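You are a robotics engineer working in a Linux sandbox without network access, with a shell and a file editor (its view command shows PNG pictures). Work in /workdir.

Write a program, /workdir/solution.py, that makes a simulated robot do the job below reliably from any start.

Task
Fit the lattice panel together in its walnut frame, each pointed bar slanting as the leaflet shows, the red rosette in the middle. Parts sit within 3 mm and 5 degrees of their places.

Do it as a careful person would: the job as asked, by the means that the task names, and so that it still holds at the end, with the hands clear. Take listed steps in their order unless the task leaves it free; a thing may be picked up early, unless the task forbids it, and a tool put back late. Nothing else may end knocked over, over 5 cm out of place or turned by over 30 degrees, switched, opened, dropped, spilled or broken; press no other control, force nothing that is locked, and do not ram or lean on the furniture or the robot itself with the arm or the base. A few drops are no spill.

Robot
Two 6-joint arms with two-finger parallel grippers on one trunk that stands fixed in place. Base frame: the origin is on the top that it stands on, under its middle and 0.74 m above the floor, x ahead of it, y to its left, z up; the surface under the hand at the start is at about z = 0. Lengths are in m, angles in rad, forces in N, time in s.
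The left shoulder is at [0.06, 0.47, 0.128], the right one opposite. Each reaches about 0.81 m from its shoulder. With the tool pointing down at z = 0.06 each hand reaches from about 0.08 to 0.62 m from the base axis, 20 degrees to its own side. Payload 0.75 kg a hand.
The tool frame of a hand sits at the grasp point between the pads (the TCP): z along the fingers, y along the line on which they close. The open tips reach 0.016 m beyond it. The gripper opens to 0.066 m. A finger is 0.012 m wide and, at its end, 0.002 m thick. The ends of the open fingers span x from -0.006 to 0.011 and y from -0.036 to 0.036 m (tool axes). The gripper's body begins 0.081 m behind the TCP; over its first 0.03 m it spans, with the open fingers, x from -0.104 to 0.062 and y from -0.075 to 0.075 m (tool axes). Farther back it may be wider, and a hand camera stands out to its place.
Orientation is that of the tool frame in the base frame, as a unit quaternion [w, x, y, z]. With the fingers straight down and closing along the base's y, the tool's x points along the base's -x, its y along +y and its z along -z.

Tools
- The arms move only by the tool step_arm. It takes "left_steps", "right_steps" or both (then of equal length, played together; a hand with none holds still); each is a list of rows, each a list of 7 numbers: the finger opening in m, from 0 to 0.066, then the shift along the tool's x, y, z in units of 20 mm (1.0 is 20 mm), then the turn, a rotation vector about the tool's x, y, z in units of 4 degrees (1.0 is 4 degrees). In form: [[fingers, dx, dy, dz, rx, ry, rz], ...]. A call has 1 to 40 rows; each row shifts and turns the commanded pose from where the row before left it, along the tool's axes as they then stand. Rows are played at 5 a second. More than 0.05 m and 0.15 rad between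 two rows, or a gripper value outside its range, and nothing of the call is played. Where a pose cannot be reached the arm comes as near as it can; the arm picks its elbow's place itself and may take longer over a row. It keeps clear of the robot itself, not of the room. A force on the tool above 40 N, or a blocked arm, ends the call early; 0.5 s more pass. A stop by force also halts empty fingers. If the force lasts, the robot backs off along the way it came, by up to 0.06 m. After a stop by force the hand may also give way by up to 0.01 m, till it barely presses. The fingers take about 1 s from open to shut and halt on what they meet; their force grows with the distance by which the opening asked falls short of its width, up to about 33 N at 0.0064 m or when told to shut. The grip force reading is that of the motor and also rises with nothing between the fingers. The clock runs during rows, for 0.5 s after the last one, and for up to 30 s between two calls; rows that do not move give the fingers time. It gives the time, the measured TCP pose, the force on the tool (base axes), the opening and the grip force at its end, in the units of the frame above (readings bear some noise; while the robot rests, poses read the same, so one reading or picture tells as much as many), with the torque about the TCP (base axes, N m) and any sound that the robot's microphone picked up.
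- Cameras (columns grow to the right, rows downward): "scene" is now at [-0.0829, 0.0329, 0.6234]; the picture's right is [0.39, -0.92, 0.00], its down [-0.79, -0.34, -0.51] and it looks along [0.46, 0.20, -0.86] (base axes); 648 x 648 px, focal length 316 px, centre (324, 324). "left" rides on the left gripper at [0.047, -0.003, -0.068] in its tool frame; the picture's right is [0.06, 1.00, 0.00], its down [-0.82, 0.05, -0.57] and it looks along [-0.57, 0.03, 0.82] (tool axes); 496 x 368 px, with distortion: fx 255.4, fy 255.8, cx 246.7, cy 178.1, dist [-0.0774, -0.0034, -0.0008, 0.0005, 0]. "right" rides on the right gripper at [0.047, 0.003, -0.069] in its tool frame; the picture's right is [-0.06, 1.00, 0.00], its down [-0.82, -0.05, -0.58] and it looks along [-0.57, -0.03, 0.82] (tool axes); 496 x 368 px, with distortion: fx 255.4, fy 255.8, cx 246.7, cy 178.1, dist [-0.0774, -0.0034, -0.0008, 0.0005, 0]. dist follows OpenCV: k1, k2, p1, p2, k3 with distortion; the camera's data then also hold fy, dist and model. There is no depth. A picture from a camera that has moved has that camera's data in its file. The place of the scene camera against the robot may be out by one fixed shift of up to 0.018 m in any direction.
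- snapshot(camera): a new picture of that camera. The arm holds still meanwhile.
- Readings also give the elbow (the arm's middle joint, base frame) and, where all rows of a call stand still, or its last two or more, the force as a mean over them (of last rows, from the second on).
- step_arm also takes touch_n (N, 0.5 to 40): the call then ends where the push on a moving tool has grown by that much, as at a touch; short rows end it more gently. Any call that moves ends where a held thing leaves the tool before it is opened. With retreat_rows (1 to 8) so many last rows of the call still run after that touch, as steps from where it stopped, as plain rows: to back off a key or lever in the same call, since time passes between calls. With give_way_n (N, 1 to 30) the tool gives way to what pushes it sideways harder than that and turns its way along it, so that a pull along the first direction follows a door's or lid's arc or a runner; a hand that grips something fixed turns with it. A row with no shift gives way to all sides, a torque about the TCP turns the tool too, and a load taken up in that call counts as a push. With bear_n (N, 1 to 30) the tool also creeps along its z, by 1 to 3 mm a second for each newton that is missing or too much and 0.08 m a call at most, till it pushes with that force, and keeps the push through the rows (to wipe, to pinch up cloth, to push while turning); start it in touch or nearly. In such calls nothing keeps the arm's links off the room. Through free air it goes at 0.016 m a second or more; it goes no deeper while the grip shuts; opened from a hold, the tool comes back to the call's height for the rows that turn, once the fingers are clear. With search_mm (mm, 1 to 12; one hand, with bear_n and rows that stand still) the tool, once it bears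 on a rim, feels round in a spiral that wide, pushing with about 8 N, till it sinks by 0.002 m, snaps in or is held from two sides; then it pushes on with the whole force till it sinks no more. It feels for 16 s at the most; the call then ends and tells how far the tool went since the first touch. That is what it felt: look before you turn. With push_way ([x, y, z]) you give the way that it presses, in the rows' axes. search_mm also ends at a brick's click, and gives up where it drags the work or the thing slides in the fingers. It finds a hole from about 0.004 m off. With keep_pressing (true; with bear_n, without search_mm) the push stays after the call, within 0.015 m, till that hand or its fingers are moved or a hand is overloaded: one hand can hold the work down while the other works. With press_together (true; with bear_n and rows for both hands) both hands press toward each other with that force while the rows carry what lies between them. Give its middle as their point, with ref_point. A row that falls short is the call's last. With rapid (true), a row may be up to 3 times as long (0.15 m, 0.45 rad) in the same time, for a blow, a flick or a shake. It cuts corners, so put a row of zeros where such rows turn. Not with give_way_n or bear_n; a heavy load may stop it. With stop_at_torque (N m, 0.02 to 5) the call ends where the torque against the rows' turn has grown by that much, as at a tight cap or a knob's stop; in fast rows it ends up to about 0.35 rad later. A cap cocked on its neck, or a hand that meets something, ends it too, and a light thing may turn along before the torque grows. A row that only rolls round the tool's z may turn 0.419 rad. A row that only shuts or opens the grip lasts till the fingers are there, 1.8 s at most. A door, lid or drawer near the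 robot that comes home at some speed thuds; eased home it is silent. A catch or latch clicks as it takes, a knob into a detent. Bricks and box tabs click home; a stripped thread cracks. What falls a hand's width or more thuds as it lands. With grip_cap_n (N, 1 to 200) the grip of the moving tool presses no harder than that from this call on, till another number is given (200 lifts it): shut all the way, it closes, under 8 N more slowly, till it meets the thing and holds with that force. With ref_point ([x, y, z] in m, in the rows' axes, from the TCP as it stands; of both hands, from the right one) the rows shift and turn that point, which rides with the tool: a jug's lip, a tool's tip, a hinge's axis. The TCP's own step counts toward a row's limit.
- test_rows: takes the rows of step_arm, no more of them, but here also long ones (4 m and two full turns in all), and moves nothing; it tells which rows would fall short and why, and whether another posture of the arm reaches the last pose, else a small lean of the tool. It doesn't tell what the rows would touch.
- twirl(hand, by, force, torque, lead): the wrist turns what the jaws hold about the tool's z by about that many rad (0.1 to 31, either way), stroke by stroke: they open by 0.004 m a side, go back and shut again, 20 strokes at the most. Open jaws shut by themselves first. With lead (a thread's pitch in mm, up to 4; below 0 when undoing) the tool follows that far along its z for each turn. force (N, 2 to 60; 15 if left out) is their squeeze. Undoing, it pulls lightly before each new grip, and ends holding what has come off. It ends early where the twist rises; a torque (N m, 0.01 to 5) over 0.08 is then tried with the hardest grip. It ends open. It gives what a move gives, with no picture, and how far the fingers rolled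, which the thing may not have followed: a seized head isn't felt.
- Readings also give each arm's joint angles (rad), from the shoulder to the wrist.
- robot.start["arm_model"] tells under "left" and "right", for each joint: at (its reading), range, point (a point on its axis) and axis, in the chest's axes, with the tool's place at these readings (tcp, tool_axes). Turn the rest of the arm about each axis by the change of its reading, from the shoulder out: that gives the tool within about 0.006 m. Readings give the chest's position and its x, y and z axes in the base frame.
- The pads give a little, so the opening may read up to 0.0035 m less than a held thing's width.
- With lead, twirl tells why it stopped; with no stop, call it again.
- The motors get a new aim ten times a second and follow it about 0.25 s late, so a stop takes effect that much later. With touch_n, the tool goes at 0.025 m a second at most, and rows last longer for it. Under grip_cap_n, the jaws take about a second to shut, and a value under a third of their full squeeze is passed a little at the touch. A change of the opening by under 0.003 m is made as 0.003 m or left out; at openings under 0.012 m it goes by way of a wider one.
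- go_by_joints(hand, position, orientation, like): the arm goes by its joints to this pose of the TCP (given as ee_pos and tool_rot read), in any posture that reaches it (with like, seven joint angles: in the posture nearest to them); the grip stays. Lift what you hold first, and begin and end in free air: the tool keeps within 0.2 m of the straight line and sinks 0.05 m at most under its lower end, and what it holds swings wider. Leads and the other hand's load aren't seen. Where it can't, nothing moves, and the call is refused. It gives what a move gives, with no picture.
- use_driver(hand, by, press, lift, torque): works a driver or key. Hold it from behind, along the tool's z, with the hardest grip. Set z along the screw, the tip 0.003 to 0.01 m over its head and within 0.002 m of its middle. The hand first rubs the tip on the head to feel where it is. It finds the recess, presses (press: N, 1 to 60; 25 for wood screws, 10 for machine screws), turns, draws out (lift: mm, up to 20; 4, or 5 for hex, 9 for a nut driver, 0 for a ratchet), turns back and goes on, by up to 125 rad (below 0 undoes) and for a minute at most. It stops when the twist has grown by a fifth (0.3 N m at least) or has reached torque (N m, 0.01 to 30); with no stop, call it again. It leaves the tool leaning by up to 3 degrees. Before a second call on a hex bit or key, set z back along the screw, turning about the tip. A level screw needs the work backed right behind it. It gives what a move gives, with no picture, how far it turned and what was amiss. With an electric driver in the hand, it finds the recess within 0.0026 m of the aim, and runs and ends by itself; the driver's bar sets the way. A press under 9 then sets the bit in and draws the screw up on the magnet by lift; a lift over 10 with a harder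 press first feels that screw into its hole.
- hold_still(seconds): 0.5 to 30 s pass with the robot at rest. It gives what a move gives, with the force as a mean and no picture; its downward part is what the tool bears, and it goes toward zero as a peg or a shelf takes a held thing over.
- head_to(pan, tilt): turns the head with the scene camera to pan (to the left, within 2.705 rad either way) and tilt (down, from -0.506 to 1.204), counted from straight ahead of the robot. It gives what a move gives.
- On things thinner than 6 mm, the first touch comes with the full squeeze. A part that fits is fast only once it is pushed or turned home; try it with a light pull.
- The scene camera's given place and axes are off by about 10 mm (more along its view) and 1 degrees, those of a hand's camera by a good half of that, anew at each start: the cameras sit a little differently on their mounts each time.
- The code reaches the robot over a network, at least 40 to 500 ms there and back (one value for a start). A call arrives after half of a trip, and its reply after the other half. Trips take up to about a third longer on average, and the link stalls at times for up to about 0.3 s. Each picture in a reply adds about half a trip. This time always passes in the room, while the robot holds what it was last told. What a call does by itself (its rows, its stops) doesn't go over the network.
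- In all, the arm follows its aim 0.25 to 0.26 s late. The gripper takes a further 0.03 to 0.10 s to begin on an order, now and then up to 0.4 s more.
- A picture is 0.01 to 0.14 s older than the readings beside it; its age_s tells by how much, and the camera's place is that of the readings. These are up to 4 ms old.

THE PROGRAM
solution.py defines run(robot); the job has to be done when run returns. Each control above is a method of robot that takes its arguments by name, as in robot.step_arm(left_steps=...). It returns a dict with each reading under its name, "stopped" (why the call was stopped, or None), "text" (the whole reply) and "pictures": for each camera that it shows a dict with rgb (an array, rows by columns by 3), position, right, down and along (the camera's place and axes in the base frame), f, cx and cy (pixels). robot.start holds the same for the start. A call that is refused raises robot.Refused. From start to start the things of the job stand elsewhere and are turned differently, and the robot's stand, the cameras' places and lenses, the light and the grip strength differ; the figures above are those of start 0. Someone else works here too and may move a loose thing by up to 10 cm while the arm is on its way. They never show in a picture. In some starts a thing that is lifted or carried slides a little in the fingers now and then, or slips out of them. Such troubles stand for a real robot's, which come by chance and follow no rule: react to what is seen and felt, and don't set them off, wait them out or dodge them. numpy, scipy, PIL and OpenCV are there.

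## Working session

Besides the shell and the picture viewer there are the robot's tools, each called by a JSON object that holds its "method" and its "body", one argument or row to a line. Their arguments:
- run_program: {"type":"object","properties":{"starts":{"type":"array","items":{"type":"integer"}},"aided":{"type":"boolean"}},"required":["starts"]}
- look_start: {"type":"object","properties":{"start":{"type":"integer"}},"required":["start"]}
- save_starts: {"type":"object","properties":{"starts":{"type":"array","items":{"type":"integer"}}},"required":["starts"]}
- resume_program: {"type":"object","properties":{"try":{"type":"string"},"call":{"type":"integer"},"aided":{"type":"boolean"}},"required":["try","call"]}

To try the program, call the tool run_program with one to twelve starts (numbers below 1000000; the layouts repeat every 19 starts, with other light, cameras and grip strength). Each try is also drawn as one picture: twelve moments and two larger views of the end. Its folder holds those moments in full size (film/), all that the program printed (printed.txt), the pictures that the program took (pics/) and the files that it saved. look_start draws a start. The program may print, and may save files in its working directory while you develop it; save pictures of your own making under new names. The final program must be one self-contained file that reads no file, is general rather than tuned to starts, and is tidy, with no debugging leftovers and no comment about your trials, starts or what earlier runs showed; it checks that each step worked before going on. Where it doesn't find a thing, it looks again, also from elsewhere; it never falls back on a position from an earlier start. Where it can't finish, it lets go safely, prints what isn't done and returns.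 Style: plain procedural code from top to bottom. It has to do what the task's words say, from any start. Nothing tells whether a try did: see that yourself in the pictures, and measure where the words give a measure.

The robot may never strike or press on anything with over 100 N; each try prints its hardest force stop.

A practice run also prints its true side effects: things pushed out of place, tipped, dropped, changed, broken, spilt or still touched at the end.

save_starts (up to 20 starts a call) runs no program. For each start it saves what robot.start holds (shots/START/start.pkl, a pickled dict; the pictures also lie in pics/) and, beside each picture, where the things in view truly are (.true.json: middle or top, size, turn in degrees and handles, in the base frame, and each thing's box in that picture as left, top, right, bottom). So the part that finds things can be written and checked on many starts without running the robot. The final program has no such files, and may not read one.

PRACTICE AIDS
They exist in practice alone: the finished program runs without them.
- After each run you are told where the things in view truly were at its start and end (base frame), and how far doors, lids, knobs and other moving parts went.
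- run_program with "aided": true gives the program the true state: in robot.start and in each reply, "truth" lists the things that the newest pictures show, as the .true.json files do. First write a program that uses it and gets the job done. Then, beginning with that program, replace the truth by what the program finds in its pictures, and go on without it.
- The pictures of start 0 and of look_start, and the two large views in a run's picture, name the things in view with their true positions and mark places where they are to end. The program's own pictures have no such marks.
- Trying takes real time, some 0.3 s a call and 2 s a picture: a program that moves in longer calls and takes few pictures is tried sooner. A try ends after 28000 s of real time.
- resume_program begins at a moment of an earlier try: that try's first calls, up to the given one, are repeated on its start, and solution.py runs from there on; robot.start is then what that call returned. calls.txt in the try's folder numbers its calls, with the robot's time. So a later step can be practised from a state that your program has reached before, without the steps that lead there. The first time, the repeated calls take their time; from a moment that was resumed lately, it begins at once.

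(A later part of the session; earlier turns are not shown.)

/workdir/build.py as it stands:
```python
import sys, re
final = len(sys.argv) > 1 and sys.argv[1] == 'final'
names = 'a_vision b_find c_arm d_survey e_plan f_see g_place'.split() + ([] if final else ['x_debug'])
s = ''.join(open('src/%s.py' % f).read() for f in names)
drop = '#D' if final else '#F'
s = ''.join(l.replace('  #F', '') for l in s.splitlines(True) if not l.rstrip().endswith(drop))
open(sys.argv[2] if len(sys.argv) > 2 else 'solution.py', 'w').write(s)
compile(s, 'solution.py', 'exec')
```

```bash
cd /workdir; sed -n 450,1100p /tmp/final.py | head -c 29000
```

```text
def find_things(view, kind, centre, half, cell, least=0.5, base=0.0):
    """Places (score, pose) where the view shows a thing of this kind standing at the height base, the best first."""
    materials, length, width, height = OUTLINES[kind]
    grid = table_grid(centre, np.add(half, length), cell)
    levels = np.stack([seen_at(view, grid + [0, 0, base + height * k]) for k in (0.3 if kind == 'frame' else 0.15, 0.5, 0.85)])
    hidden = 1 - levels.sum(-1) + levels[..., BLACK]
    solid = (levels[..., materials].sum(-1) + 0.45 * hidden).min(0)
    ground = (levels[..., MAT] + levels[..., FELT] + 0.45 * hidden).max(0)
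    beside = solid if kind == 'frame' else (solid + 1 - ground) / 2
    yaws = np.radians(YAWS[FAMILY[kind]])
    scores = []
    for yaw in yaws:
        inside, band, ends = outline_masks(kind, yaw, cell)
        filled = cv2.filter2D(solid, -1, inside - 0.3 * ends, borderType=cv2.BORDER_CONSTANT)
        scores.append(filled - 0.8 * cv2.filter2D(beside, -1, band))
    scores = np.array(scores)
    best, which = scores.max(0), scores.argmax(0)
    best[(np.abs(grid[..., :2] - centre) > half).any(-1)] = 0
    found = []
    while best.max() > least and len(found) < 12:
        at = np.unravel_index(best.argmax(), best.shape)
        T = flat(*grid[at][:2], 0 if kind == 'frame' else base + height / 2, yaws[which[at]])
        found.append((best[at], T))
        best[(np.abs(apply(inv(T), grid)[..., :2]) < [length + 0.012, width + 0.009]).all(-1)] = 0
    return found


def distance_map(free):
    """For each cell of the table, how far it lies from the nearest one that isn't free; below 0 among those."""
    free = free.astype(np.uint8)
    return (cv2.distanceTransform(free, cv2.DIST_L2, 5) - cv2.distanceTransform(1 - free, cv2.DIST_L2, 5)) * CELL


def on_map(distances, P):
    cells = np.clip(np.rint((P[..., :2] - TABLE[0] + TABLE[1]) / CELL).astype(int), 0, np.array(distances.shape) - 1)
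    return distances[cells[..., 0], cells[..., 1]]


def find_easels(views):
    """For each y of the table, the x from which on a leaflet or the wall stands on it, leaning back."""
    grid = table_grid(*TABLE, CELL)
    covered = np.zeros(grid.shape[:2], np.uint8)
    for view in views:
        levels = np.stack([seen_at(view, grid + [LEAN * z, 0, z]) for z in np.r_[0.002:0.04:0.003, 0.04:0.16:0.013]])
        paper = levels[..., MAPLE] + levels[..., WHITE]
        here = (paper[0] > 0.5) & (paper.mean(0) > 0.3) & (levels[..., MAT].max(0) < 0.5) & (grid[..., 0] > 0.3)
        covered |= cv2.morphologyEx(here.astype(np.uint8), cv2.MORPH_OPEN, np.ones((1, 9), np.uint8))
    covered[-1] = 1
    foot = covered.argmax(0)
    foot = cv2.morphologyEx(foot.astype(np.uint8)[None], cv2.MORPH_OPEN, np.ones((1, 25), np.uint8))[0]
    return dict(y=grid[0, :, 1], x=grid[foot, 0, 0], distance=distance_map(np.arange(len(grid))[:, None] < foot))


def easel_distance(easels, P):
    """How far points stay from the leaflets and the wall."""
    return np.maximum(on_map(easels['distance'], P - P[..., 2:] * [LEAN, 0, 0]), P[..., 2] - 0.28)


def read_slants(view, easels):
    """The leaflet's view from above: per cell, row by row, how clearly its bar rises (+) or falls (-) to the right."""
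    ys, zs = np.arange(0.7, -0.5, -0.001), np.arange(0.2, -0.02, -0.001)
    foot = np.interp(ys, easels['y'], cv2.medianBlur(easels['x'].astype(np.float32)[None], 5)[0])
    uv = pixels(view, np.stack(np.broadcast_arrays(foot + LEAN * zs[:, None], ys, zs[:, None]), -1))
    red = sample(view['likely'], uv)[..., RED]
    light = sample(view['rgb'], uv).mean(-1)
    paper = cv2.morphologyEx(cv2.blur(light, (5, 5)), cv2.MORPH_CLOSE, np.ones((125, 125), np.uint8))
    drawing, fullest = None, 0.85
    for share in (0.4, 0.5, 0.6, 0.7):
        dark = np.zeros(light.shape, np.uint8)
        outlines = cv2.findContours((light < share * paper).astype(np.uint8), cv2.RETR_LIST, cv2.CHAIN_APPROX_NONE)[0]
        for outline in outlines:
            if max(cv2.boundingRect(outline)[2:]) < 170:
                cv2.fillPoly(dark, [outline], 1)
        dark = cv2.morphologyEx(dark, cv2.MORPH_OPEN, np.ones((17, 17), np.uint8))
        for contour in cv2.findContours(dark, cv2.RETR_EXTERNAL, cv2.CHAIN_APPROX_NONE)[0]:
            (u, v), size, angle = cv2.minAreaRect(contour)
            full = cv2.contourArea(contour) / (size[0] * size[1] + 1)
            shapely = 70 < min(size) and max(size) < min(135, 1.25 * min(size)) and abs(wrapped(angle, 90)) < 8
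            if shapely and full > fullest and red[int(v), int(u)] > 0.4:
                drawing, fullest = contour[:, 0], full
    if drawing is None:
        return None
    rim_px = uv[drawing[:, 1], drawing[:, 0]].astype(np.float32)
    square = np.array([[-1, -1], [1, -1], [1, 1], [-1, 1]])
    corners = rim_px[(drawing @ square.T).argmax(0)]
    centre = corners.mean(0)
    corners = centre + (corners - centre) * np.sqrt(cv2.contourArea(rim_px) / cv2.contourArea(corners))
    to_picture = cv2.getPerspectiveTransform(np.float32(0.1077 * square), np.float32(corners))
    steps = np.r_[-0.02:-0.007:6j, 0.007:0.02:6j]
    cells = np.array([(c, r) for r in (-0.064, 0, 0.064) for c in (-0.064, 0, 0.064)])
    lines = cells[:, None, None] + np.array([[1, -1], [1, 1]])[:, None] * steps[:, None]
    lines = cv2.perspectiveTransform(lines.reshape(-1, len(steps), 2), to_picture)
    wood = sample(view['rgb'], lines)[..., 0].reshape(9, 2, -1).mean(-1)
    return np.log((wood[:, 0] + 1) / (wood[:, 1] + 1)).reshape(3, 3)


# ---------------------------------------------------------------- the arms

# the joints that move, among an arm's seven readings
JOINTS = [0, 1, 3, 4, 5, 6]
# how far the shoulder and the elbow give per N m, and how far the other joints trail their aim
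GIVE = 0.0083
DRAG = np.array([0.004, 0, 0, 0.0015, 0.001, 0.004])
OPEN = 0.066
# the height at which a hand clears what lies on the table, and how far an arm's first joint may turn
TRAVEL = 0.08
WAIST = 1.335
DOWN = np.diag([1.0, -1.0, -1.0])
NOTHING = np.zeros((0, 3))
# in tool axes: points on the gripper's body, its camera and its fingers, and one finger's outline as the camera sees it
BODY = np.array([(x, y, z) for z in (-0.081, -0.111) for x, y in
                 ((-0.104, -0.03), (-0.104, 0.03), (-0.03, -0.075), (-0.03, 0.075), (0.035, -0.075), (0.035, 0), (0.035, 0.075))]
                + [(-0.104, 0, -0.15), (0, -0.075, -0.081), (0, 0.075, -0.081)]
                + [(x, y, -0.2) for x in (-0.035, 0.035) for y in (-0.035, 0.035)])
CAMERA = np.array([(x, y, z) for x, z in ((0.064, -0.056), (0.075, -0.078)) for y in (-0.022, 0.022)])
FINGERS = np.array([(0, y, z) for y, z in ((-0.02, 0.012), (0.02, 0.012), (-0.045, -0.04), (0.045, -0.04))])
FINGER = np.array([(7.7, 0, 16), (-1.5, 0, 16), (-30, 5, -62), (-10, 100, -55), (19, 70, -37), (19, 24, -36), (7.7, 2, 16)]) * 1e-3


def make_arm(start, hand):
    """An arm's model and state. Its errors are six offsets of the joints and six of the camera on its mount."""
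    model = start['arm_model'][hand]
    chest = placed(start['chest position'], squared(start['chest axes']))
    axes = np.array(model['axis'])[JOINTS] @ chest[:3, :3].T
    home = chest @ placed(model['tcp'], squared(model['tool_axes']))
    at = np.array(model['at'])[JOINTS]
    return dict(hand=hand, at=at, read=at, home=home, aim=home, limits=np.array(model['range'])[JOINTS],
                axes=axes / np.linalg.norm(axes, axis=1)[:, None], points=apply(chest, np.array(model['point'])[JOINTS]),
                mount=inv(home) @ camera_pose(start['pictures'][hand]), errors=np.zeros(12), way=np.zeros(6), sag=np.zeros(6),
                doubt=1e-3, opening=OPEN, width=start[hand + '_gripper_width'], load=NOTHING, parked=False)


def forward(arm, q, jacobian=False):
    """The tool's pose at these joint angles."""
    R, t = np.eye(3), np.zeros(3)
    axes, points = np.zeros((6, 3)), np.zeros((6, 3))
    for j in range(6):
        axes[j], points[j] = R @ arm['axes'][j], R @ arm['points'][j] + t
        S = turn(axes[j] * (q[j] - arm['at'][j]))
        R, t = S @ R, S @ (t - points[j]) + points[j]
    T = placed(t, R) @ arm['home']
    return (T, np.c_[np.cross(axes, T[:3, 3] - points), axes].T) if jacobian else T


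def gap(A, B):
    """The shift and the turn from pose A to pose B, in base axes."""
    return np.r_[B[:3, 3] - A[:3, 3], turn_of(B[:3, :3] @ A[:3, :3].T)]


def solve(arm, T, q):
    """The joint angles near q that put the tool at T; None if there are none."""
    q = np.array(q, float)
    for _ in range(15):
        now, J = forward(arm, q, True)
        error = gap(now, T)
        if np.abs(error).max() < 2e-5:
            return q
        step = np.linalg.solve(J.T @ J + 1e-6 * np.eye(6), J.T @ error)
        q += step * min(1, 0.5 / np.abs(step).max())
    return None


def posture(arm, T):
    """The joint angles, elbow up, that put the tool at T with some room to spare; None if there are none."""
    out = apply(T, [0, 0, -0.2]) - arm['points'][1]
    if not 0.15 < np.linalg.norm(out) < 0.592:
        return None
    side, bearing = np.sign(arm['axes'][0, 2]), np.arctan2(out[1], out[0])
    spread, rise = np.arccos(np.linalg.norm(out) / 0.607), np.arctan2(out[2], np.hypot(*out[:2]))
    q = np.array([side * bearing, 1.37 - rise - spread, 0.2 + 2 * spread, 0, np.pi / 2 + rise - spread, 0])
    now, J = forward(arm, q, True)
    q[5] = np.sign(J[5, 5]) * wrapped(yaw_of(T) - yaw_of(now))
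    q = solve(arm, T, q)
    if q is None:
        return None
    q[5] = wrapped(q[5] - arm['errors'][5]) + arm['errors'][5]
    room = np.minimum(q - arm['errors'][:6] - arm['limits'][:, 0], arm['limits'][:, 1] - q + arm['errors'][:6])
    return q if room.min() > 0.09 and q[4] > 0.2 and abs(q[0] - arm['errors'][0]) < WAIST + 0.01 else None


def joints(arm):
    return arm['read'] + arm['errors'][:6]


def tool(arm):
    """Where the tool truly is, as far as the calibration tells."""
    return forward(arm, joints(arm))


def true_camera(arm, read, errors):
    return forward(arm, read + errors[:6]) @ arm['mount'] @ twist(errors[6:])


def take_reading(job, reply):
    for hand, arm in job['arms'].items():
        q = np.array(reply[hand + '_joint angles'])[JOINTS]
        T, J = forward(arm, q, True)
        arm['read'] = q + np.linalg.pinv(J[:3]) @ (reply[hand + '_ee_pos'] - T[:3, 3])
        arm['width'], force = reply[hand + '_gripper_width'], reply[hand + '_wrist_force']
        arm['torque'] = J.T @ np.r_[force, np.cross(-0.2 * T[:3, 2], force)]


def mask_fingers(view, T, width):
    for side in (-1, 1):
        outline = (FINGER + [0, width / 2, 0]) * [1, side, 1]
        cv2.fillPoly(view['fingers'], [pixels(view, apply(T, outline)).astype(np.int32)], 1)
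    view['fingers'] = cv2.dilate(view['fingers'], np.ones((15, 15), np.uint8))


def look(job, arm):
    """A new view from the hand's camera."""
    view = undistorted(job['robot'].snapshot(camera=arm['hand'])['pictures'][arm['hand']])
    read = solve(arm, view['T'] @ inv(arm['mount']), arm['read'])
    arm['read'] = arm['read'] if read is None else read
    view['T'] = true_camera(arm, arm['read'], arm['errors'])
    mask_fingers(view, tool(arm), arm['width'])
    view = classified(view, arm.get('mat'))
    arm.setdefault('mat', view['mat'])
    return view


def trailing(arm, q):
    """How far friction keeps each joint behind its aim, on the way that it is going; the shoulder's grows with its load."""
    reach = np.linalg.norm((apply(forward(arm, q), [0, 0, -0.2]) - arm['points'][1])[:2])
    torque = np.where(arm['way'] > 0, [0, 2.3 * reach, 0.8, 0, 0, 0], [0, 4 * reach, 1.05, 0, 0, 0])
    return arm['way'] * (DRAG + GIVE * torque)


def learn_sag(arm, lag, distance):
    """Refines each joint's sag from how far off its aim it came to rest, less what friction and contact account for."""
    behind = arm['way'] * DRAG
    behind[1:3] = -GIVE * arm['torque'][1:3]
    doubt = arm['doubt'] + 0.001 ** 2 + (0.015 * distance) ** 2
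    gain = doubt / (doubt + 0.004 ** 2)
    arm.update(sag=arm['sag'] + gain * (lag + behind - arm['sag']), doubt=doubt * (1 - gain))


def play(job, arm, rows):
    """Plays rows and takes the readings. False if they were refused, stopped or fell short."""
    try:
        reply = job['robot'].step_arm(**{arm['hand'] + '_steps': rows})
    except job['robot'].Refused:
        reply = None
    else:
        take_reading(job, reply)
    if reply is None or reply['stopped'] or 'out of reach' in reply['text']:
        arm.update(aim=forward(arm, arm['read']), way=np.zeros(6))
        return False
    return True


def follow(job, arm, path, opening=None):
    """Takes the arm through these joint angles, a row each, aiming past the joints' friction. False if it was stopped."""
    arm['opening'] = arm['opening'] if opening is None else opening
    arm['parked'] = False
    first = last = joints(arm)
    rows = []
    for q in path:
        moves = np.abs(q - last) > 0.0012
        arm['way'], last = np.where(moves, np.sign(q - last), arm['way']), np.where(moves, q, last)
        asked = q - arm['errors'][:6] - arm['sag'] + trailing(arm, q)
        aim = forward(arm, asked)
        step = twist_of(inv(arm['aim']) @ aim)
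        n = int(max(np.linalg.norm(step[:3]) / 0.048, np.linalg.norm(step[3:]) / 0.145)) + 1
        for k in range(n):
            shift = turn(-step[3:] * k / n) @ step[:3] / n
            rows.append([float(v) for v in (arm['opening'], *shift / 0.02, *step[3:] / n / np.radians(4))])
        arm['aim'] = aim
    for k in range(0, len(rows), 40):
        if not play(job, arm, rows[k:k + 40]):
            return False
    learn_sag(arm, arm['read'] - asked, np.linalg.norm((joints(arm) - first)[:5]))
    return True


def between(A, B, t):
    d = gap(A, B) * t
    return placed(A[:3, 3] + d[:3], turn(d[3:]) @ A[:3, :3])


def glide(job, arm, poses, opening=None, pace=0.02):
    """Takes the tool in straight lines through these poses, by pace a row at the most."""
    path, A = [joints(arm)], tool(arm)
    for B in poses:
        d = gap(A, B)
        n = int(max(np.linalg.norm(d[:3]), 0.15 * np.linalg.norm(d[3:])) / pace) + 1
        for k in range(1, n + 1):
            path.append(solve(arm, between(A, B, k / n), path[-1]))
            if path[-1] is None:
                return False
        A = B
    return follow(job, arm, path[1:], opening)


def settle(job, arm, T, within=0.001, tries=4):
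    """Corrects the tool's pose until the readings put it at T."""
    for _ in range(tries):
        error = gap(tool(arm), T)
        if max(np.linalg.norm(error[:3]), 0.1 * np.linalg.norm(error[3:])) < within:
            return True
        if not glide(job, arm, [T]):
            return False
    return np.linalg.norm(gap(tool(arm), T)[:3]) < 0.004


def grip(job, arm, opening, rows=1):
    """Moves the fingers alone."""
    arm['opening'] = opening
    play(job, arm, [[float(opening), 0, 0, 0, 0, 0, 0]] * rows)


def raised(T, height):
    return placed([0, 0, height]) @ T


def backed(T, distance):
    return T @ placed([0, 0, -distance])


def carried(Ts, points):
    """Where these points, given in a pose's own axes, lie for each of many poses."""
    return np.einsum('...ij,nj->...ni', Ts[..., :3, :3], points) + Ts[..., None, :3, 3]


def clearance(job, Ts, load):
    """How far a hand at each of these poses, with what it holds, stays from the leaflets, the trunk and the arms' bases."""
    P = carried(Ts, np.vstack([BODY, FINGERS, CAMERA, load]))
    room = np.minimum(easel_distance(job['easels'], P), np.hypot(P[..., 0], P[..., 1]) - np.where(P[..., 2] < 0.03, 0.05, 0.035))
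    radius = np.repeat([0.088, 0.088, 0.06, 0.07], [len(BODY), len(FINGERS), len(CAMERA), len(load)])
    for arm in job['arms'].values():
        off = np.linalg.norm(P[..., :2] - arm['points'][1, :2], axis=-1)
        room = np.minimum(room, np.maximum(off - radius, P[..., 2] - 0.22))
    return room.min(-1)


def strain(job, arm, Ts):
    """How awkward each of these working poses and the way down to it are: 0 if easy, infinite if out of reach."""
    above = Ts.copy()
    above[..., 2, 3] = np.maximum(above[..., 2, 3], TRAVEL)
    both = np.stack([Ts, above])
    out = carried(both, [[0, 0, -0.2]])[..., 0, :] - arm['points'][1]
    reach, bearing = np.linalg.norm(out, axis=-1), np.arctan2(out[0, ..., 1], out[0, ..., 0])
    waist = np.abs(bearing - np.sign(arm['axes'][0, 2]) * arm['errors'][0])
    slope = np.arcsin(out[..., 2] / reach) - np.arccos(np.minimum(reach / 0.607, 1))
    forearm = np.stack([np.cos(bearing) * np.cos(slope), np.sin(bearing) * np.cos(slope), np.sin(slope)], -1)
    hinge = np.cross(forearm, Ts[..., :3, 2])
    bend = np.linalg.norm(hinge, axis=-1)
    roll = np.arccos(np.clip((hinge * Ts[..., :3, 1]).sum(-1) / (bend + 1e-9), -1, 1))
    room = clearance(job, both, NOTHING).min(0)
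    low = carried(Ts, np.vstack([BODY, CAMERA]))[..., 2].min(-1)
    margins = np.stack([(0.59 - reach.max(0)) / 0.04, (reach.min(0) - 0.155) / 0.03, (WAIST - waist) / 0.05,
                        (2.75 - roll.max(0)) / 0.3, (bend.min(0) - 0.3) / 0.2, (room - 0.008) / 0.03, (low - 0.022) / 0.025])
    return np.where(margins.min(0) > 0, 6 * (np.maximum(1 - margins, 0) ** 2).sum(0), np.inf)


def ahead_of_shoulder(arm, radius, height, bearing=0.0):
    return flat(*arm['points'][1, :2], height, bearing + np.pi) @ placed([-radius, 0, 0], DOWN)


def spread_out(arm, stops):
    """Joint angles, a row apart, on the way through these stops."""
    path = []
    for a, b in zip(stops, stops[1:]):
        speed = forward(arm, (a + b) / 2, True)[1] @ (b - a)
        n = int(max(np.linalg.norm(speed[:3]) / 0.035, np.linalg.norm(speed[3:]) / 0.125)) + 1
        path += [a + (b - a) * k / n for k in range(1, n + 1)]
    return path


def travel(job, arm, T, opening=None):
    """Parks the other arm and takes this one's tool to T."""
    for other in job['arms'].values():
        if other is not arm and not other['parked'] and not park(job, other):
            return False
    return swing(job, arm, T, opening)


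def swing(job, arm, T, opening=None):
    """Takes the tool to T above the things on the table, by the shortest way round that stays clear."""
    now = tool(arm)
    if now[2, 3] < TRAVEL - 0.015 and not glide(job, arm, [raised(now, TRAVEL - now[2, 3])]):
        return False
    a, b, goal = joints(arm), posture(arm, raised(T, max(0, TRAVEL - T[2, 3]))), posture(arm, T)
    if b is None or goal is None:
        return False
    ways = [[a, b], [a, np.r_[a[:5], b[5]], b], [a, np.r_[b[:5], a[5]], b]]
    for radius in (0.44, 0.36, 0.28):
        tucked = posture(arm, ahead_of_shoulder(arm, radius, max(now[2, 3], TRAVEL + 0.01)))
        if tucked is None:
            continue
        via = [[np.r_[waist, tucked[1:5], roll] for roll in (a[5], b[5])] for waist in (a[0], b[0])]
        ways += [[a, via[0][0], via[1][1], b], [a, via[0][0], via[0][1], via[1][1], b], [a, via[0][0], via[1][0], via[1][1], b]]
    best = None
    for stops in ways:
        path = spread_out(arm, stops + [goal])
        poses = np.array([forward(arm, q) for q in path])
        room = np.minimum(clearance(job, poses, arm['load']), poses[:, 2, 3] - min(TRAVEL, T[2, 3]) + 0.035)
        cost = len(path) + 3000 * np.maximum(0.02 - room, 0).max() + 300 * np.maximum(0.02 - room, 0).sum()
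        if best is None or cost < best[0]:
            best = cost, path
        if room.min() > 0.02 and stops is ways[0]:
            break
    path = [a] + best[1]
    return follow(job, arm, path[1:-1] + [goal + (path[-2] - goal) * rest for rest in (0.4, 0.12, 0)], opening)


def park(job, arm):
    """Takes the hand up and in front of its shoulder, clear of the work."""
    T = ahead_of_shoulder(arm, 0.27, 0.27)
    arm['parked'] = swing(job, arm, T) or swing(job, arm, T)
    return arm['parked']


# ---------------------------------------------------------------- looking round and calibrating

# how large an arm's errors may be
ARM_SIGMA = np.r_[0.012, 0.012, 0.012, 0.03, 0.03, 0.06, 0.006, 0.006, 0.008, 0.01, 0.01, 0.01]
PANS = (0.45, 0.0, -0.45)


def scene_views(job):
    """Views of the whole table from the head, with both arms parked."""
    for arm in job['arms'].values():
        if not arm['parked']:
            park(job, arm)
    views = []
    for pan, fix in zip(PANS, job['fixes']):
        job['robot'].head_to(pan=pan, tilt=1.0)
        views.append(classified(undistorted(job['robot'].snapshot(camera='scene')['pictures']['scene'])))
        views[-1]['T'] = fix @ views[-1]['T']
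    return views


def hand_views(job):
    """Views from high above of the table round each arm."""
    views = []
    for arm in job['arms'].values():
        for radius, bearing in ((0.2, 0.4), (0.42, 0.4), (0.42, -0.4), (0.2, -0.4), (0.2, -1.1), (0.42, -1.1)):
            T = ahead_of_shoulder(arm, radius, 0.27, bearing * np.sign(arm['points'][1, 1]))
            if np.isfinite(strain(job, arm, T[None])[0]) and travel(job, arm, T, OPEN):
                views.append(look(job, arm))
    return views


def level(T, z=0.0):
    return flat(T[0, 3], T[1, 3], z, yaw_of(T))


def quarter_turn(T, like):
    """The turn by whole right angles that brings T's heading nearest to that of another pose."""
    return flat(0, 0, 0, np.round((yaw_of(like) - yaw_of(T)) / (np.pi / 2)) * np.pi / 2)


def frame_in(view, near, half, cell, least=0.4):
    """The frame as a view of uncertain pose shows it, fitted with full freedom; None if it isn't found."""
    for _, T in find_things(view, 'frame', near, half, cell, least)[:1]:
        body = dict(shape=SHAPES['frame'], T=T, sigma=np.r_[0.02, 0.02, 0.012, 0.04, 0.04, 0.06])
        span = view['f'] * 0.012 / np.linalg.norm(view['T'][:3, 3] - T[:3, 3])
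        fit([view], [body], [max(2, round(span * k)) for k in (1.5, 1, 0.5, 0.25, 0, 0)])
        if body['support'] > 0.45 and body['met'] > 30:
            return body
    return None


def frame_on_table(views):
    found = [f for view in views for f in find_things(view, 'frame', *TABLE, 0.004, 0.35)]
    return max(found, key=lambda f: f[0])[1] if found else None


def adjust(job):
    """Finds the joints' offsets, the cameras' seats and the frame's place that best explain all sightings of the frame.
    False, with nothing changed, if they can't be explained."""
    arms = list(job['arms'].values())
    sigma = np.r_[ARM_SIGMA, ARM_SIGMA, 0.05, 0.05, 0.2]
    guess = job['frame']

    def misfit(z):
        x = z * sigma
        frame = guess @ flat(x[24], x[25], 0, x[26])
        out = [z]
        for k, arm in enumerate(arms):
            for read, seen, whiten in arm['sightings']:
                out.append(whiten @ twist_of(inv(true_camera(arm, read, x[12 * k:12 * k + 12]) @ seen) @ frame))
        return np.concatenate(out)

    result = least_squares(misfit, np.r_[arms[0]['errors'], arms[1]['errors'], 0, 0, 0] / sigma, max_nfev=15)
    if np.abs(result.fun).max() > 4.5:
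        return False
    x = result.x * sigma
    job['frame'] = guess @ flat(x[24], x[25], 0, x[26])
    for k, arm in enumerate(arms):
        arm['errors'] = x[12 * k:12 * k + 12]
    return True


def viewpoint(job, arm, bearing, back, height, aside):
    """A pose from which the hand's camera faces the frame, as near as the arm allows to the one asked for."""
    centre, shoulder = job['frame'][:2, 3], arm['points'][1, :2]
    way = np.arctan2(*(shoulder - centre)[::-1]) + bearing
    wanted = centre + back * np.array([np.cos(way), np.sin(way)])
    spots = table_grid(wanted, 0.2, 0.02).reshape(-1, 3)[:, :2]
    spots = spots[np.linalg.norm(spots - centre, axis=1) > 0.06]
    poses = np.array([flat(*spot, height, np.arctan2(*(spot - centre)[::-1]) + aside) @ placed([0, 0, 0], DOWN) for spot in spots])
    return poses[(strain(job, arm, poses) + np.linalg.norm(spots - wanted, axis=1) / 0.03).argmin()]


def calibrate(job, arm):
    """Looks at the frame from several sides to learn where the hand and its camera truly are. False if the sightings disagree."""
    for stand in ((0, 0.13, 0.16, 0), (-0.8, 0.09, 0.09, -0.3), (-1.6, 0.11, 0.15, 0), (0, 0.07, 0.08, 0.3),
                  (0.8, 0.11, 0.15, 0.3), (1.6, 0.09, 0.09, 0), (0, 0.18, 0.1, -0.3)):
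        if not travel(job, arm, viewpoint(job, arm, *stand), OPEN):
            continue
        view = look(job, arm)
        body = frame_in(view, job['frame'][:2, 3], 0.07, 0.003, 0.25)
        if body is None:
            continue
        quarter = quarter_turn(body['T'], job['frame'])
        cov = np.kron(np.eye(2), quarter[:3, :3].T) @ body['cov'] @ np.kron(np.eye(2), quarter[:3, :3])
        whiten = np.linalg.inv(np.linalg.cholesky(4 * cov + np.diag(np.r_[[3e-4] * 3, [1.5e-3] * 3] ** 2)))
        arm['sightings'].append((arm['read'], inv(view['T']) @ body['T'] @ quarter, whiten))
        if not adjust(job):
            return False
    return len(arm['sightings']) >= 3


def footprint_distance(kind, T, P):
    """How far points lie, seen from above, outside a thing of this kind at T."""
    _, length, width, _ = OUTLINES[SORT[kind]]
    local = np.abs(apply(inv(level(T)), P)[..., :2])
    if kind == 'rosette':
        return np.linalg.norm(local, axis=-1) - length
    off = local - [length, width]
    return np.linalg.norm(np.maximum(off, 0), axis=-1) + np.minimum(off.max(-1), 0)


def off_frame(job, P):
    return footprint_distance('frame', job['frame'], P)


def free_room(job, P, but=None):
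    """How far points on the table lie from the frame and the loose parts."""
    things = [dict(kind='frame', T=job['frame'])] + [p for p in job['parts'] if p is not but]
    return np.min([footprint_distance(t['kind'], t['T'], P) for t in things], axis=0)


def add_part(job, kind, T):
    """Lists a loose part, unless it is listed already."""
    if not any(FAMILY[p['kind']] == FAMILY[kind] and footprint_distance(p['kind'], p['T'], T[:3, 3]) < 0.011 for p in job['parts']):
        job['parts'].append(dict(kind=kind, T=T, tried=[]))


def parts_in(job, views, kind, least):
    """The poses at which the views show parts of this kind on the open table, the clearest first."""
    found = sorted((f for view in views for f in find_things(view, kind, *TABLE, 0.003, least)), key=lambda f: -f[0])
    return [T for _, T in found if easel_distance(job['easels'], T[:3, 3]) > 0 and off_frame(job, T[:3, 3]) > 0]


def take_stock(job, views):
    """Lists the parts that stand on the table, and maps what else is on it."""
    job['parts'] = []
    for kind in ('strip', 'bar', 'rosette'):
        for T in parts_in(job, views, kind, 0.52):
            add_part(job, kind, T)
    grid = table_grid(*TABLE, CELL)
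    other = (np.max([seen_at(view, grid)[..., MAT] for view in views], axis=0) < 0.3) & (free_room(job, grid) > 0.03)
    other = cv2.morphologyEx(other.astype(np.uint8), cv2.MORPH_OPEN, np.ones((2, 2), np.uint8))
    job['clutter'] = distance_map(cv2.morphologyEx(other, cv2.MORPH_CLOSE, np.ones((7, 7), np.uint8)) == 0)


def survey(job, from_hands=False):
    """Finds the frame and the loose parts anew. Gives the views that it took."""
    views = (hand_views(job) if from_hands else []) + scene_views(job)
    T = frame_on_table(views)
    if T is not None:
        job['frame'] = job['seen'] = T @ quarter_turn(T, job['frame'])
    take_stock(job, views)
    return views


def get_bearings(job):
    """Finds the frame and calibrates both hands and the scene camera on it. The scene views taken last, or None."""
    views = scene_views(job)
    for _ in range(5):
        job.update(easels=find_easels(views), frame=frame_on_table(views))
        for arm in job['arms'].values():
            arm.update(sightings=[], errors=np.zeros(12))
        if job['frame'] is None:
            job['frame'] = frame_on_table(hand_views(job))
        agreed = job['frame'] is not None and all(calibrate(job, arm) for arm in job['arms'].values())
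        before, views = views, scene_views(job)
        if not agreed:
            continue
        seen = [[frame_in(view, job['frame'][:2, 3], 0.06, 0.003) for view in pair] for pair in zip(before, views)]
        shifts = [gap(a['T'] @ quarter_turn(a['T'], b['T']), b['T']) if b else np.ones(6) for a, b in seen if a]
        if min((np.hypot(d[0], d[1]) + 0.1 * abs(d[5]) for d in shifts), default=0) < 0.004:
            for k, (view, (_, body)) in enumerate(zip(views, seen)):
                if body is not None:
                    job['fixes'][k] = job['frame'] @ inv(body['T'] @ quarter_turn(body['T'], job['frame']))
                    view['T'] = job['fixes'][k] @ view['T']
            job.update(easels=find_easels(views), seen=job['frame'], home=job['frame'][:2, 3])
            return views
    return None


def read_leaflet(job, views):
    """The slant of the bar in each cell, as the leaflet shows it; None if it can't be made out, from the hands either."""
    for _ in range(3):
        slants = sum((s for s in (read_slants
```

```bash
cd /workdir; python3 build.py; cmp solution.py old/sol022.py; cat src/x_debug.py; cat measure.py | head -60
```

```text
solution.py old/sol022.py differ: byte 1, line 1


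import os, pickle, sys, time
np.set_printoptions(precision=1, suppress=True, linewidth=190)
START = int(os.getcwd().split('start')[-1]) if 'start' in os.getcwd() else 0
LOG = []
DBG = dict(truth=None, time=0, n=0, reply=None, follows=[], lines=[], seated=[], looks=[], drops=0)


def draw(view, *es, s=2):
    im = cv2.resize(view['rgb'].astype(np.uint8), None, fx=s, fy=s, interpolation=cv2.INTER_CUBIC)
    for e in [e for e in es if e is not None]:
        for uv, f, g, h in zip(e['uv'], e['found'], e['good'], e['hidden']):
            cv2.circle(im, tuple(int(round(v)) for v in (uv + 0.5) * s - 0.5), s // 2, (0, 255, 0) if g else (0, 0, 255) if h else (255, 0, 0) if f else (255, 0, 255), -1)
    return im


def note(*a):
    DBG['lines'].append(' '.join(str(x) for x in ("%4.0f" % DBG["time"], *a)))
    if 'start' in os.getcwd():
        open('notes.txt', 'a').write(DBG['lines'][-1] + '\n')
    else:
        print(DBG['lines'][-1])


def save(name, view, *es):
    DBG['n'] += 1
    cv2.imwrite('d%03d_%s.jpg' % (DBG['n'], name), draw(view, *es)[..., ::-1], [cv2.IMWRITE_JPEG_QUALITY, 80])


def guard(f, job):
    import traceback
    try:
        f(job)
    except Exception:
        print('CRASH', traceback.format_exc())


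def mm(d):
    return np.r_[np.asarray(d[:3]) * 1e3, np.degrees(d[3:])]


def truth(name):
    return [t for t in DBG['truth'] or [] if name in t['name']]


class Spy:
    def __init__(self, robot):
        self.robot, self.start, self.Refused = robot, robot.start, robot.Refused
        DBG['truth'] = robot.start.get('truth')

    def __getattr__(self, name):
        def call(**kw):
            r = getattr(self.robot, name)(**kw)
            if r.get('truth'):
                DBG['truth'] = r['truth']
            if 'time' in r:
                DBG['time'] = r['time']
            if name == 'step_arm':
                DBG['reply'] = r
                extra = [l for l in r['text'].split('\n') if not l.startswith(('time', 'left_', 'right_', 'chest', 'head', 'left joints', 'right joints', 'truth', 'stops so far'))]
                if r['stopped'] or extra:
                    note('STOP' if r['stopped'] else 'note', r['stopped'], [x[:200] for x in extra[:3]])
            LOG.append((name, kw, r))
            return r
        return call


def true_feet(job, arm, seat):
    fr = truth('lattice frame')
    ps = truth(dict(strip='maple', bar='oak bar', rosette='rosette')[SORT[arm['kind']]])
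    if not fr or not ps:
        return ''
    F = flat(*fr[0]['centre'][:2], 0, np.radians(fr[0]['yaw']))
    F = F @ quarter_turn(F, job['frame'])
    c = (tool(arm) @ arm['held'])[:3, 3]
    p = min(ps, key=lambda t: np.linalg.norm(t['centre'] - c))
    return 'true %s tilt %s' % (apply(inv(F @ seat), p['centre']) * 1e3, p['tilt'])


def true_part(family, T):
    ps = truth(dict(strip='maple', bar='oak bar', rosette='rosette')[family])
    if not ps:
        return ''
    p = min(ps, key=lambda t: np.linalg.norm(t['centre'] - T[:3, 3]))
    return 'true %s yaw %s tilt %s' % (np.array(p['centre']) * 1e3, p['yaw'], p['tilt'])


RNG = np.random.default_rng(START)


def sabotage(job, arm, place):
    if not 208 <= START < 300 or not holding(arm) or is_flat(arm) or DBG['drops'] >= 4 or RNG.random() > dict(strip=0.3, rosette=0.3, bar=0.25)[SORT[arm['kind']]]:
        return False
    DBG['drops'] += 1
    cost, seats = entering(job, arm, place, inv(arm['held'])[None])
    above = job['frame'] @ seats[cost.argmin()] @ inv(arm['held'])
    mode = RNG.random()
    for _ in range(30):
        T = between(tool(arm), above, RNG.uniform(0, 0.15) if mode < 0.35 else RNG.uniform(0.15, 1)) if mode < 0.75 else placed([*RNG.uniform(-0.03, 0.03, 2), 0]) @ above
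        T[2, 3] = RNG.uniform(0.065, 0.085)
        T = T @ twist([0, 0, 0, RNG.choice([0, 0.1, 0.35, -0.35]), 0, RNG.uniform(-0.4, 0.4)])
        if np.isfinite(strain(job, arm, T[None])[0]):
            travel(job, arm, T)
            break
    grip(job, arm, min(arm['width'] + 0.008, OPEN), 2)
    grip(job, arm, 0.0)
    note('DROP', arm['kind'], (tool(arm) @ arm['held'])[:3, 3] * 1e3, 'frame', job['frame'][:2, 3] * 1e3)
    return True


plain_look = look


def look(job, arm):
    import copy
    view = plain_look(job, arm)
    f = sys._getframe(1)
    DBG['looks'].append(dict(call=len(LOG) - 1, caller=f.f_code.co_name, T=view['T'], tool=tool(arm), time=DBG['time'], n=DBG['n'], seat=f.f_locals.get('seat'),
                             part=copy.deepcopy(f.f_locals.get('part')), arm={k: copy.deepcopy(x) for k, x in arm.items() if k != 'sightings'},
                             job=copy.deepcopy({k: job.get(k) for k in ('frame', 'seen', 'places', 'parts', 'home')})))
    return view


def dump(job):
    if os.environ.get('X') is None and 'start' in os.getcwd():
        job['robot'].head_to(pan=float(np.arctan2(job['frame'][1, 3], job['frame'][0, 3])), tilt=1.0)
        job['robot'].snapshot(camera='scene')
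    pickle.dump(DBG['looks'], open('looks.pkl', 'wb'))
    count = lambda w: sum(w in l for l in DBG['lines'])
    print({w: count(w) for w in ('RETRY', 'lead again', ' trail', ' ease', 'STOP', 'DROP', 'LOST', 'SET DOWN', 'HAND OVER', 'BLOCKED', 'UNSEATED', 'NOT SEEN', 'NO PANEL', 'NOT HELD', 'FRAME MOVED', 'REFUSED', 'search', ' back') if count(w)}, 'cpu %.0f' % time.process_time())
    pickle.dump((job['robot'].start, LOG, {k: v for k, v in job.items() if k != 'robot'}), open('log.pkl', 'wb'))
    pickle.dump(DBG['follows'], open('follows.pkl', 'wb'))
"""Measures the last true positions in an aided log against the places."""
import pickle, sys, numpy as np
def wrapped(a, p): return (a + p / 2) % p - p / 2
def measure(truth):
    fr = [t for t in truth if 'lattice frame' in t['name']]
    if not fr: return 'no frame'
    c, yaw = np.array(fr[0]['centre']), wrapped(fr[0]['yaw'], 90)
    a = np.radians(yaw); R = np.array([[np.cos(a), np.sin(a)], [-np.sin(a), np.cos(a)]])
    worst, turn, zs, cells, n = 0, 0, 0, {}, 0
    for t in truth:
        p = R @ (np.array(t['centre'][:2]) - c[:2]) * 1e3
        if np.abs(p).max() > 110 or 'frame' in t['name']: continue
        n += 1
        if 'maple' in t['name']:
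            off = np.linalg.norm(p - np.round(p / 32) * 32); d = abs(wrapped(t['yaw'] - yaw, 90)); z = 15.3
        elif 'oak' in t['name']:
            off = np.linalg.norm(p - np.round(p / 64) * 64); d = abs(wrapped(t['yaw'] - yaw - 45, 90)); z = 15.3
            cells[tuple(1 - np.round(p / 64).astype(int))] = '/' if wrapped(t['yaw'] - yaw, 180) < 0 else '\\'
        else:
            off = np.linalg.norm(p); d = 0; z = 19.3
        worst, turn, zs = max(worst, off), max(turn, d, min(t['tilt'], 180 - t['tilt'])), max(zs, abs(t['centre'][2] * 1e3 - z))
    return '%d parts, worst xy %.1f z %.1f turn %.0f  %s' % (n, worst, zs, turn, ' '.join(''.join(cells.get((r, c), '.') for c in range(3)) for r in range(3)))
if __name__ == '__main__':
    for d in sys.argv[1:]:
        try: s, log, job = pickle.load(open(d + '/log.pkl', 'rb'))
        except Exception as e: print(d, e); continue
        ts = [r['truth'] for n, kw, r in log if r.get('truth')]
        print(d, sum(p['done'] for p in job['places']), measure([t for t in ts if any('lattice frame' in x['name'] for x in t)][-1]) if ts else '')
```

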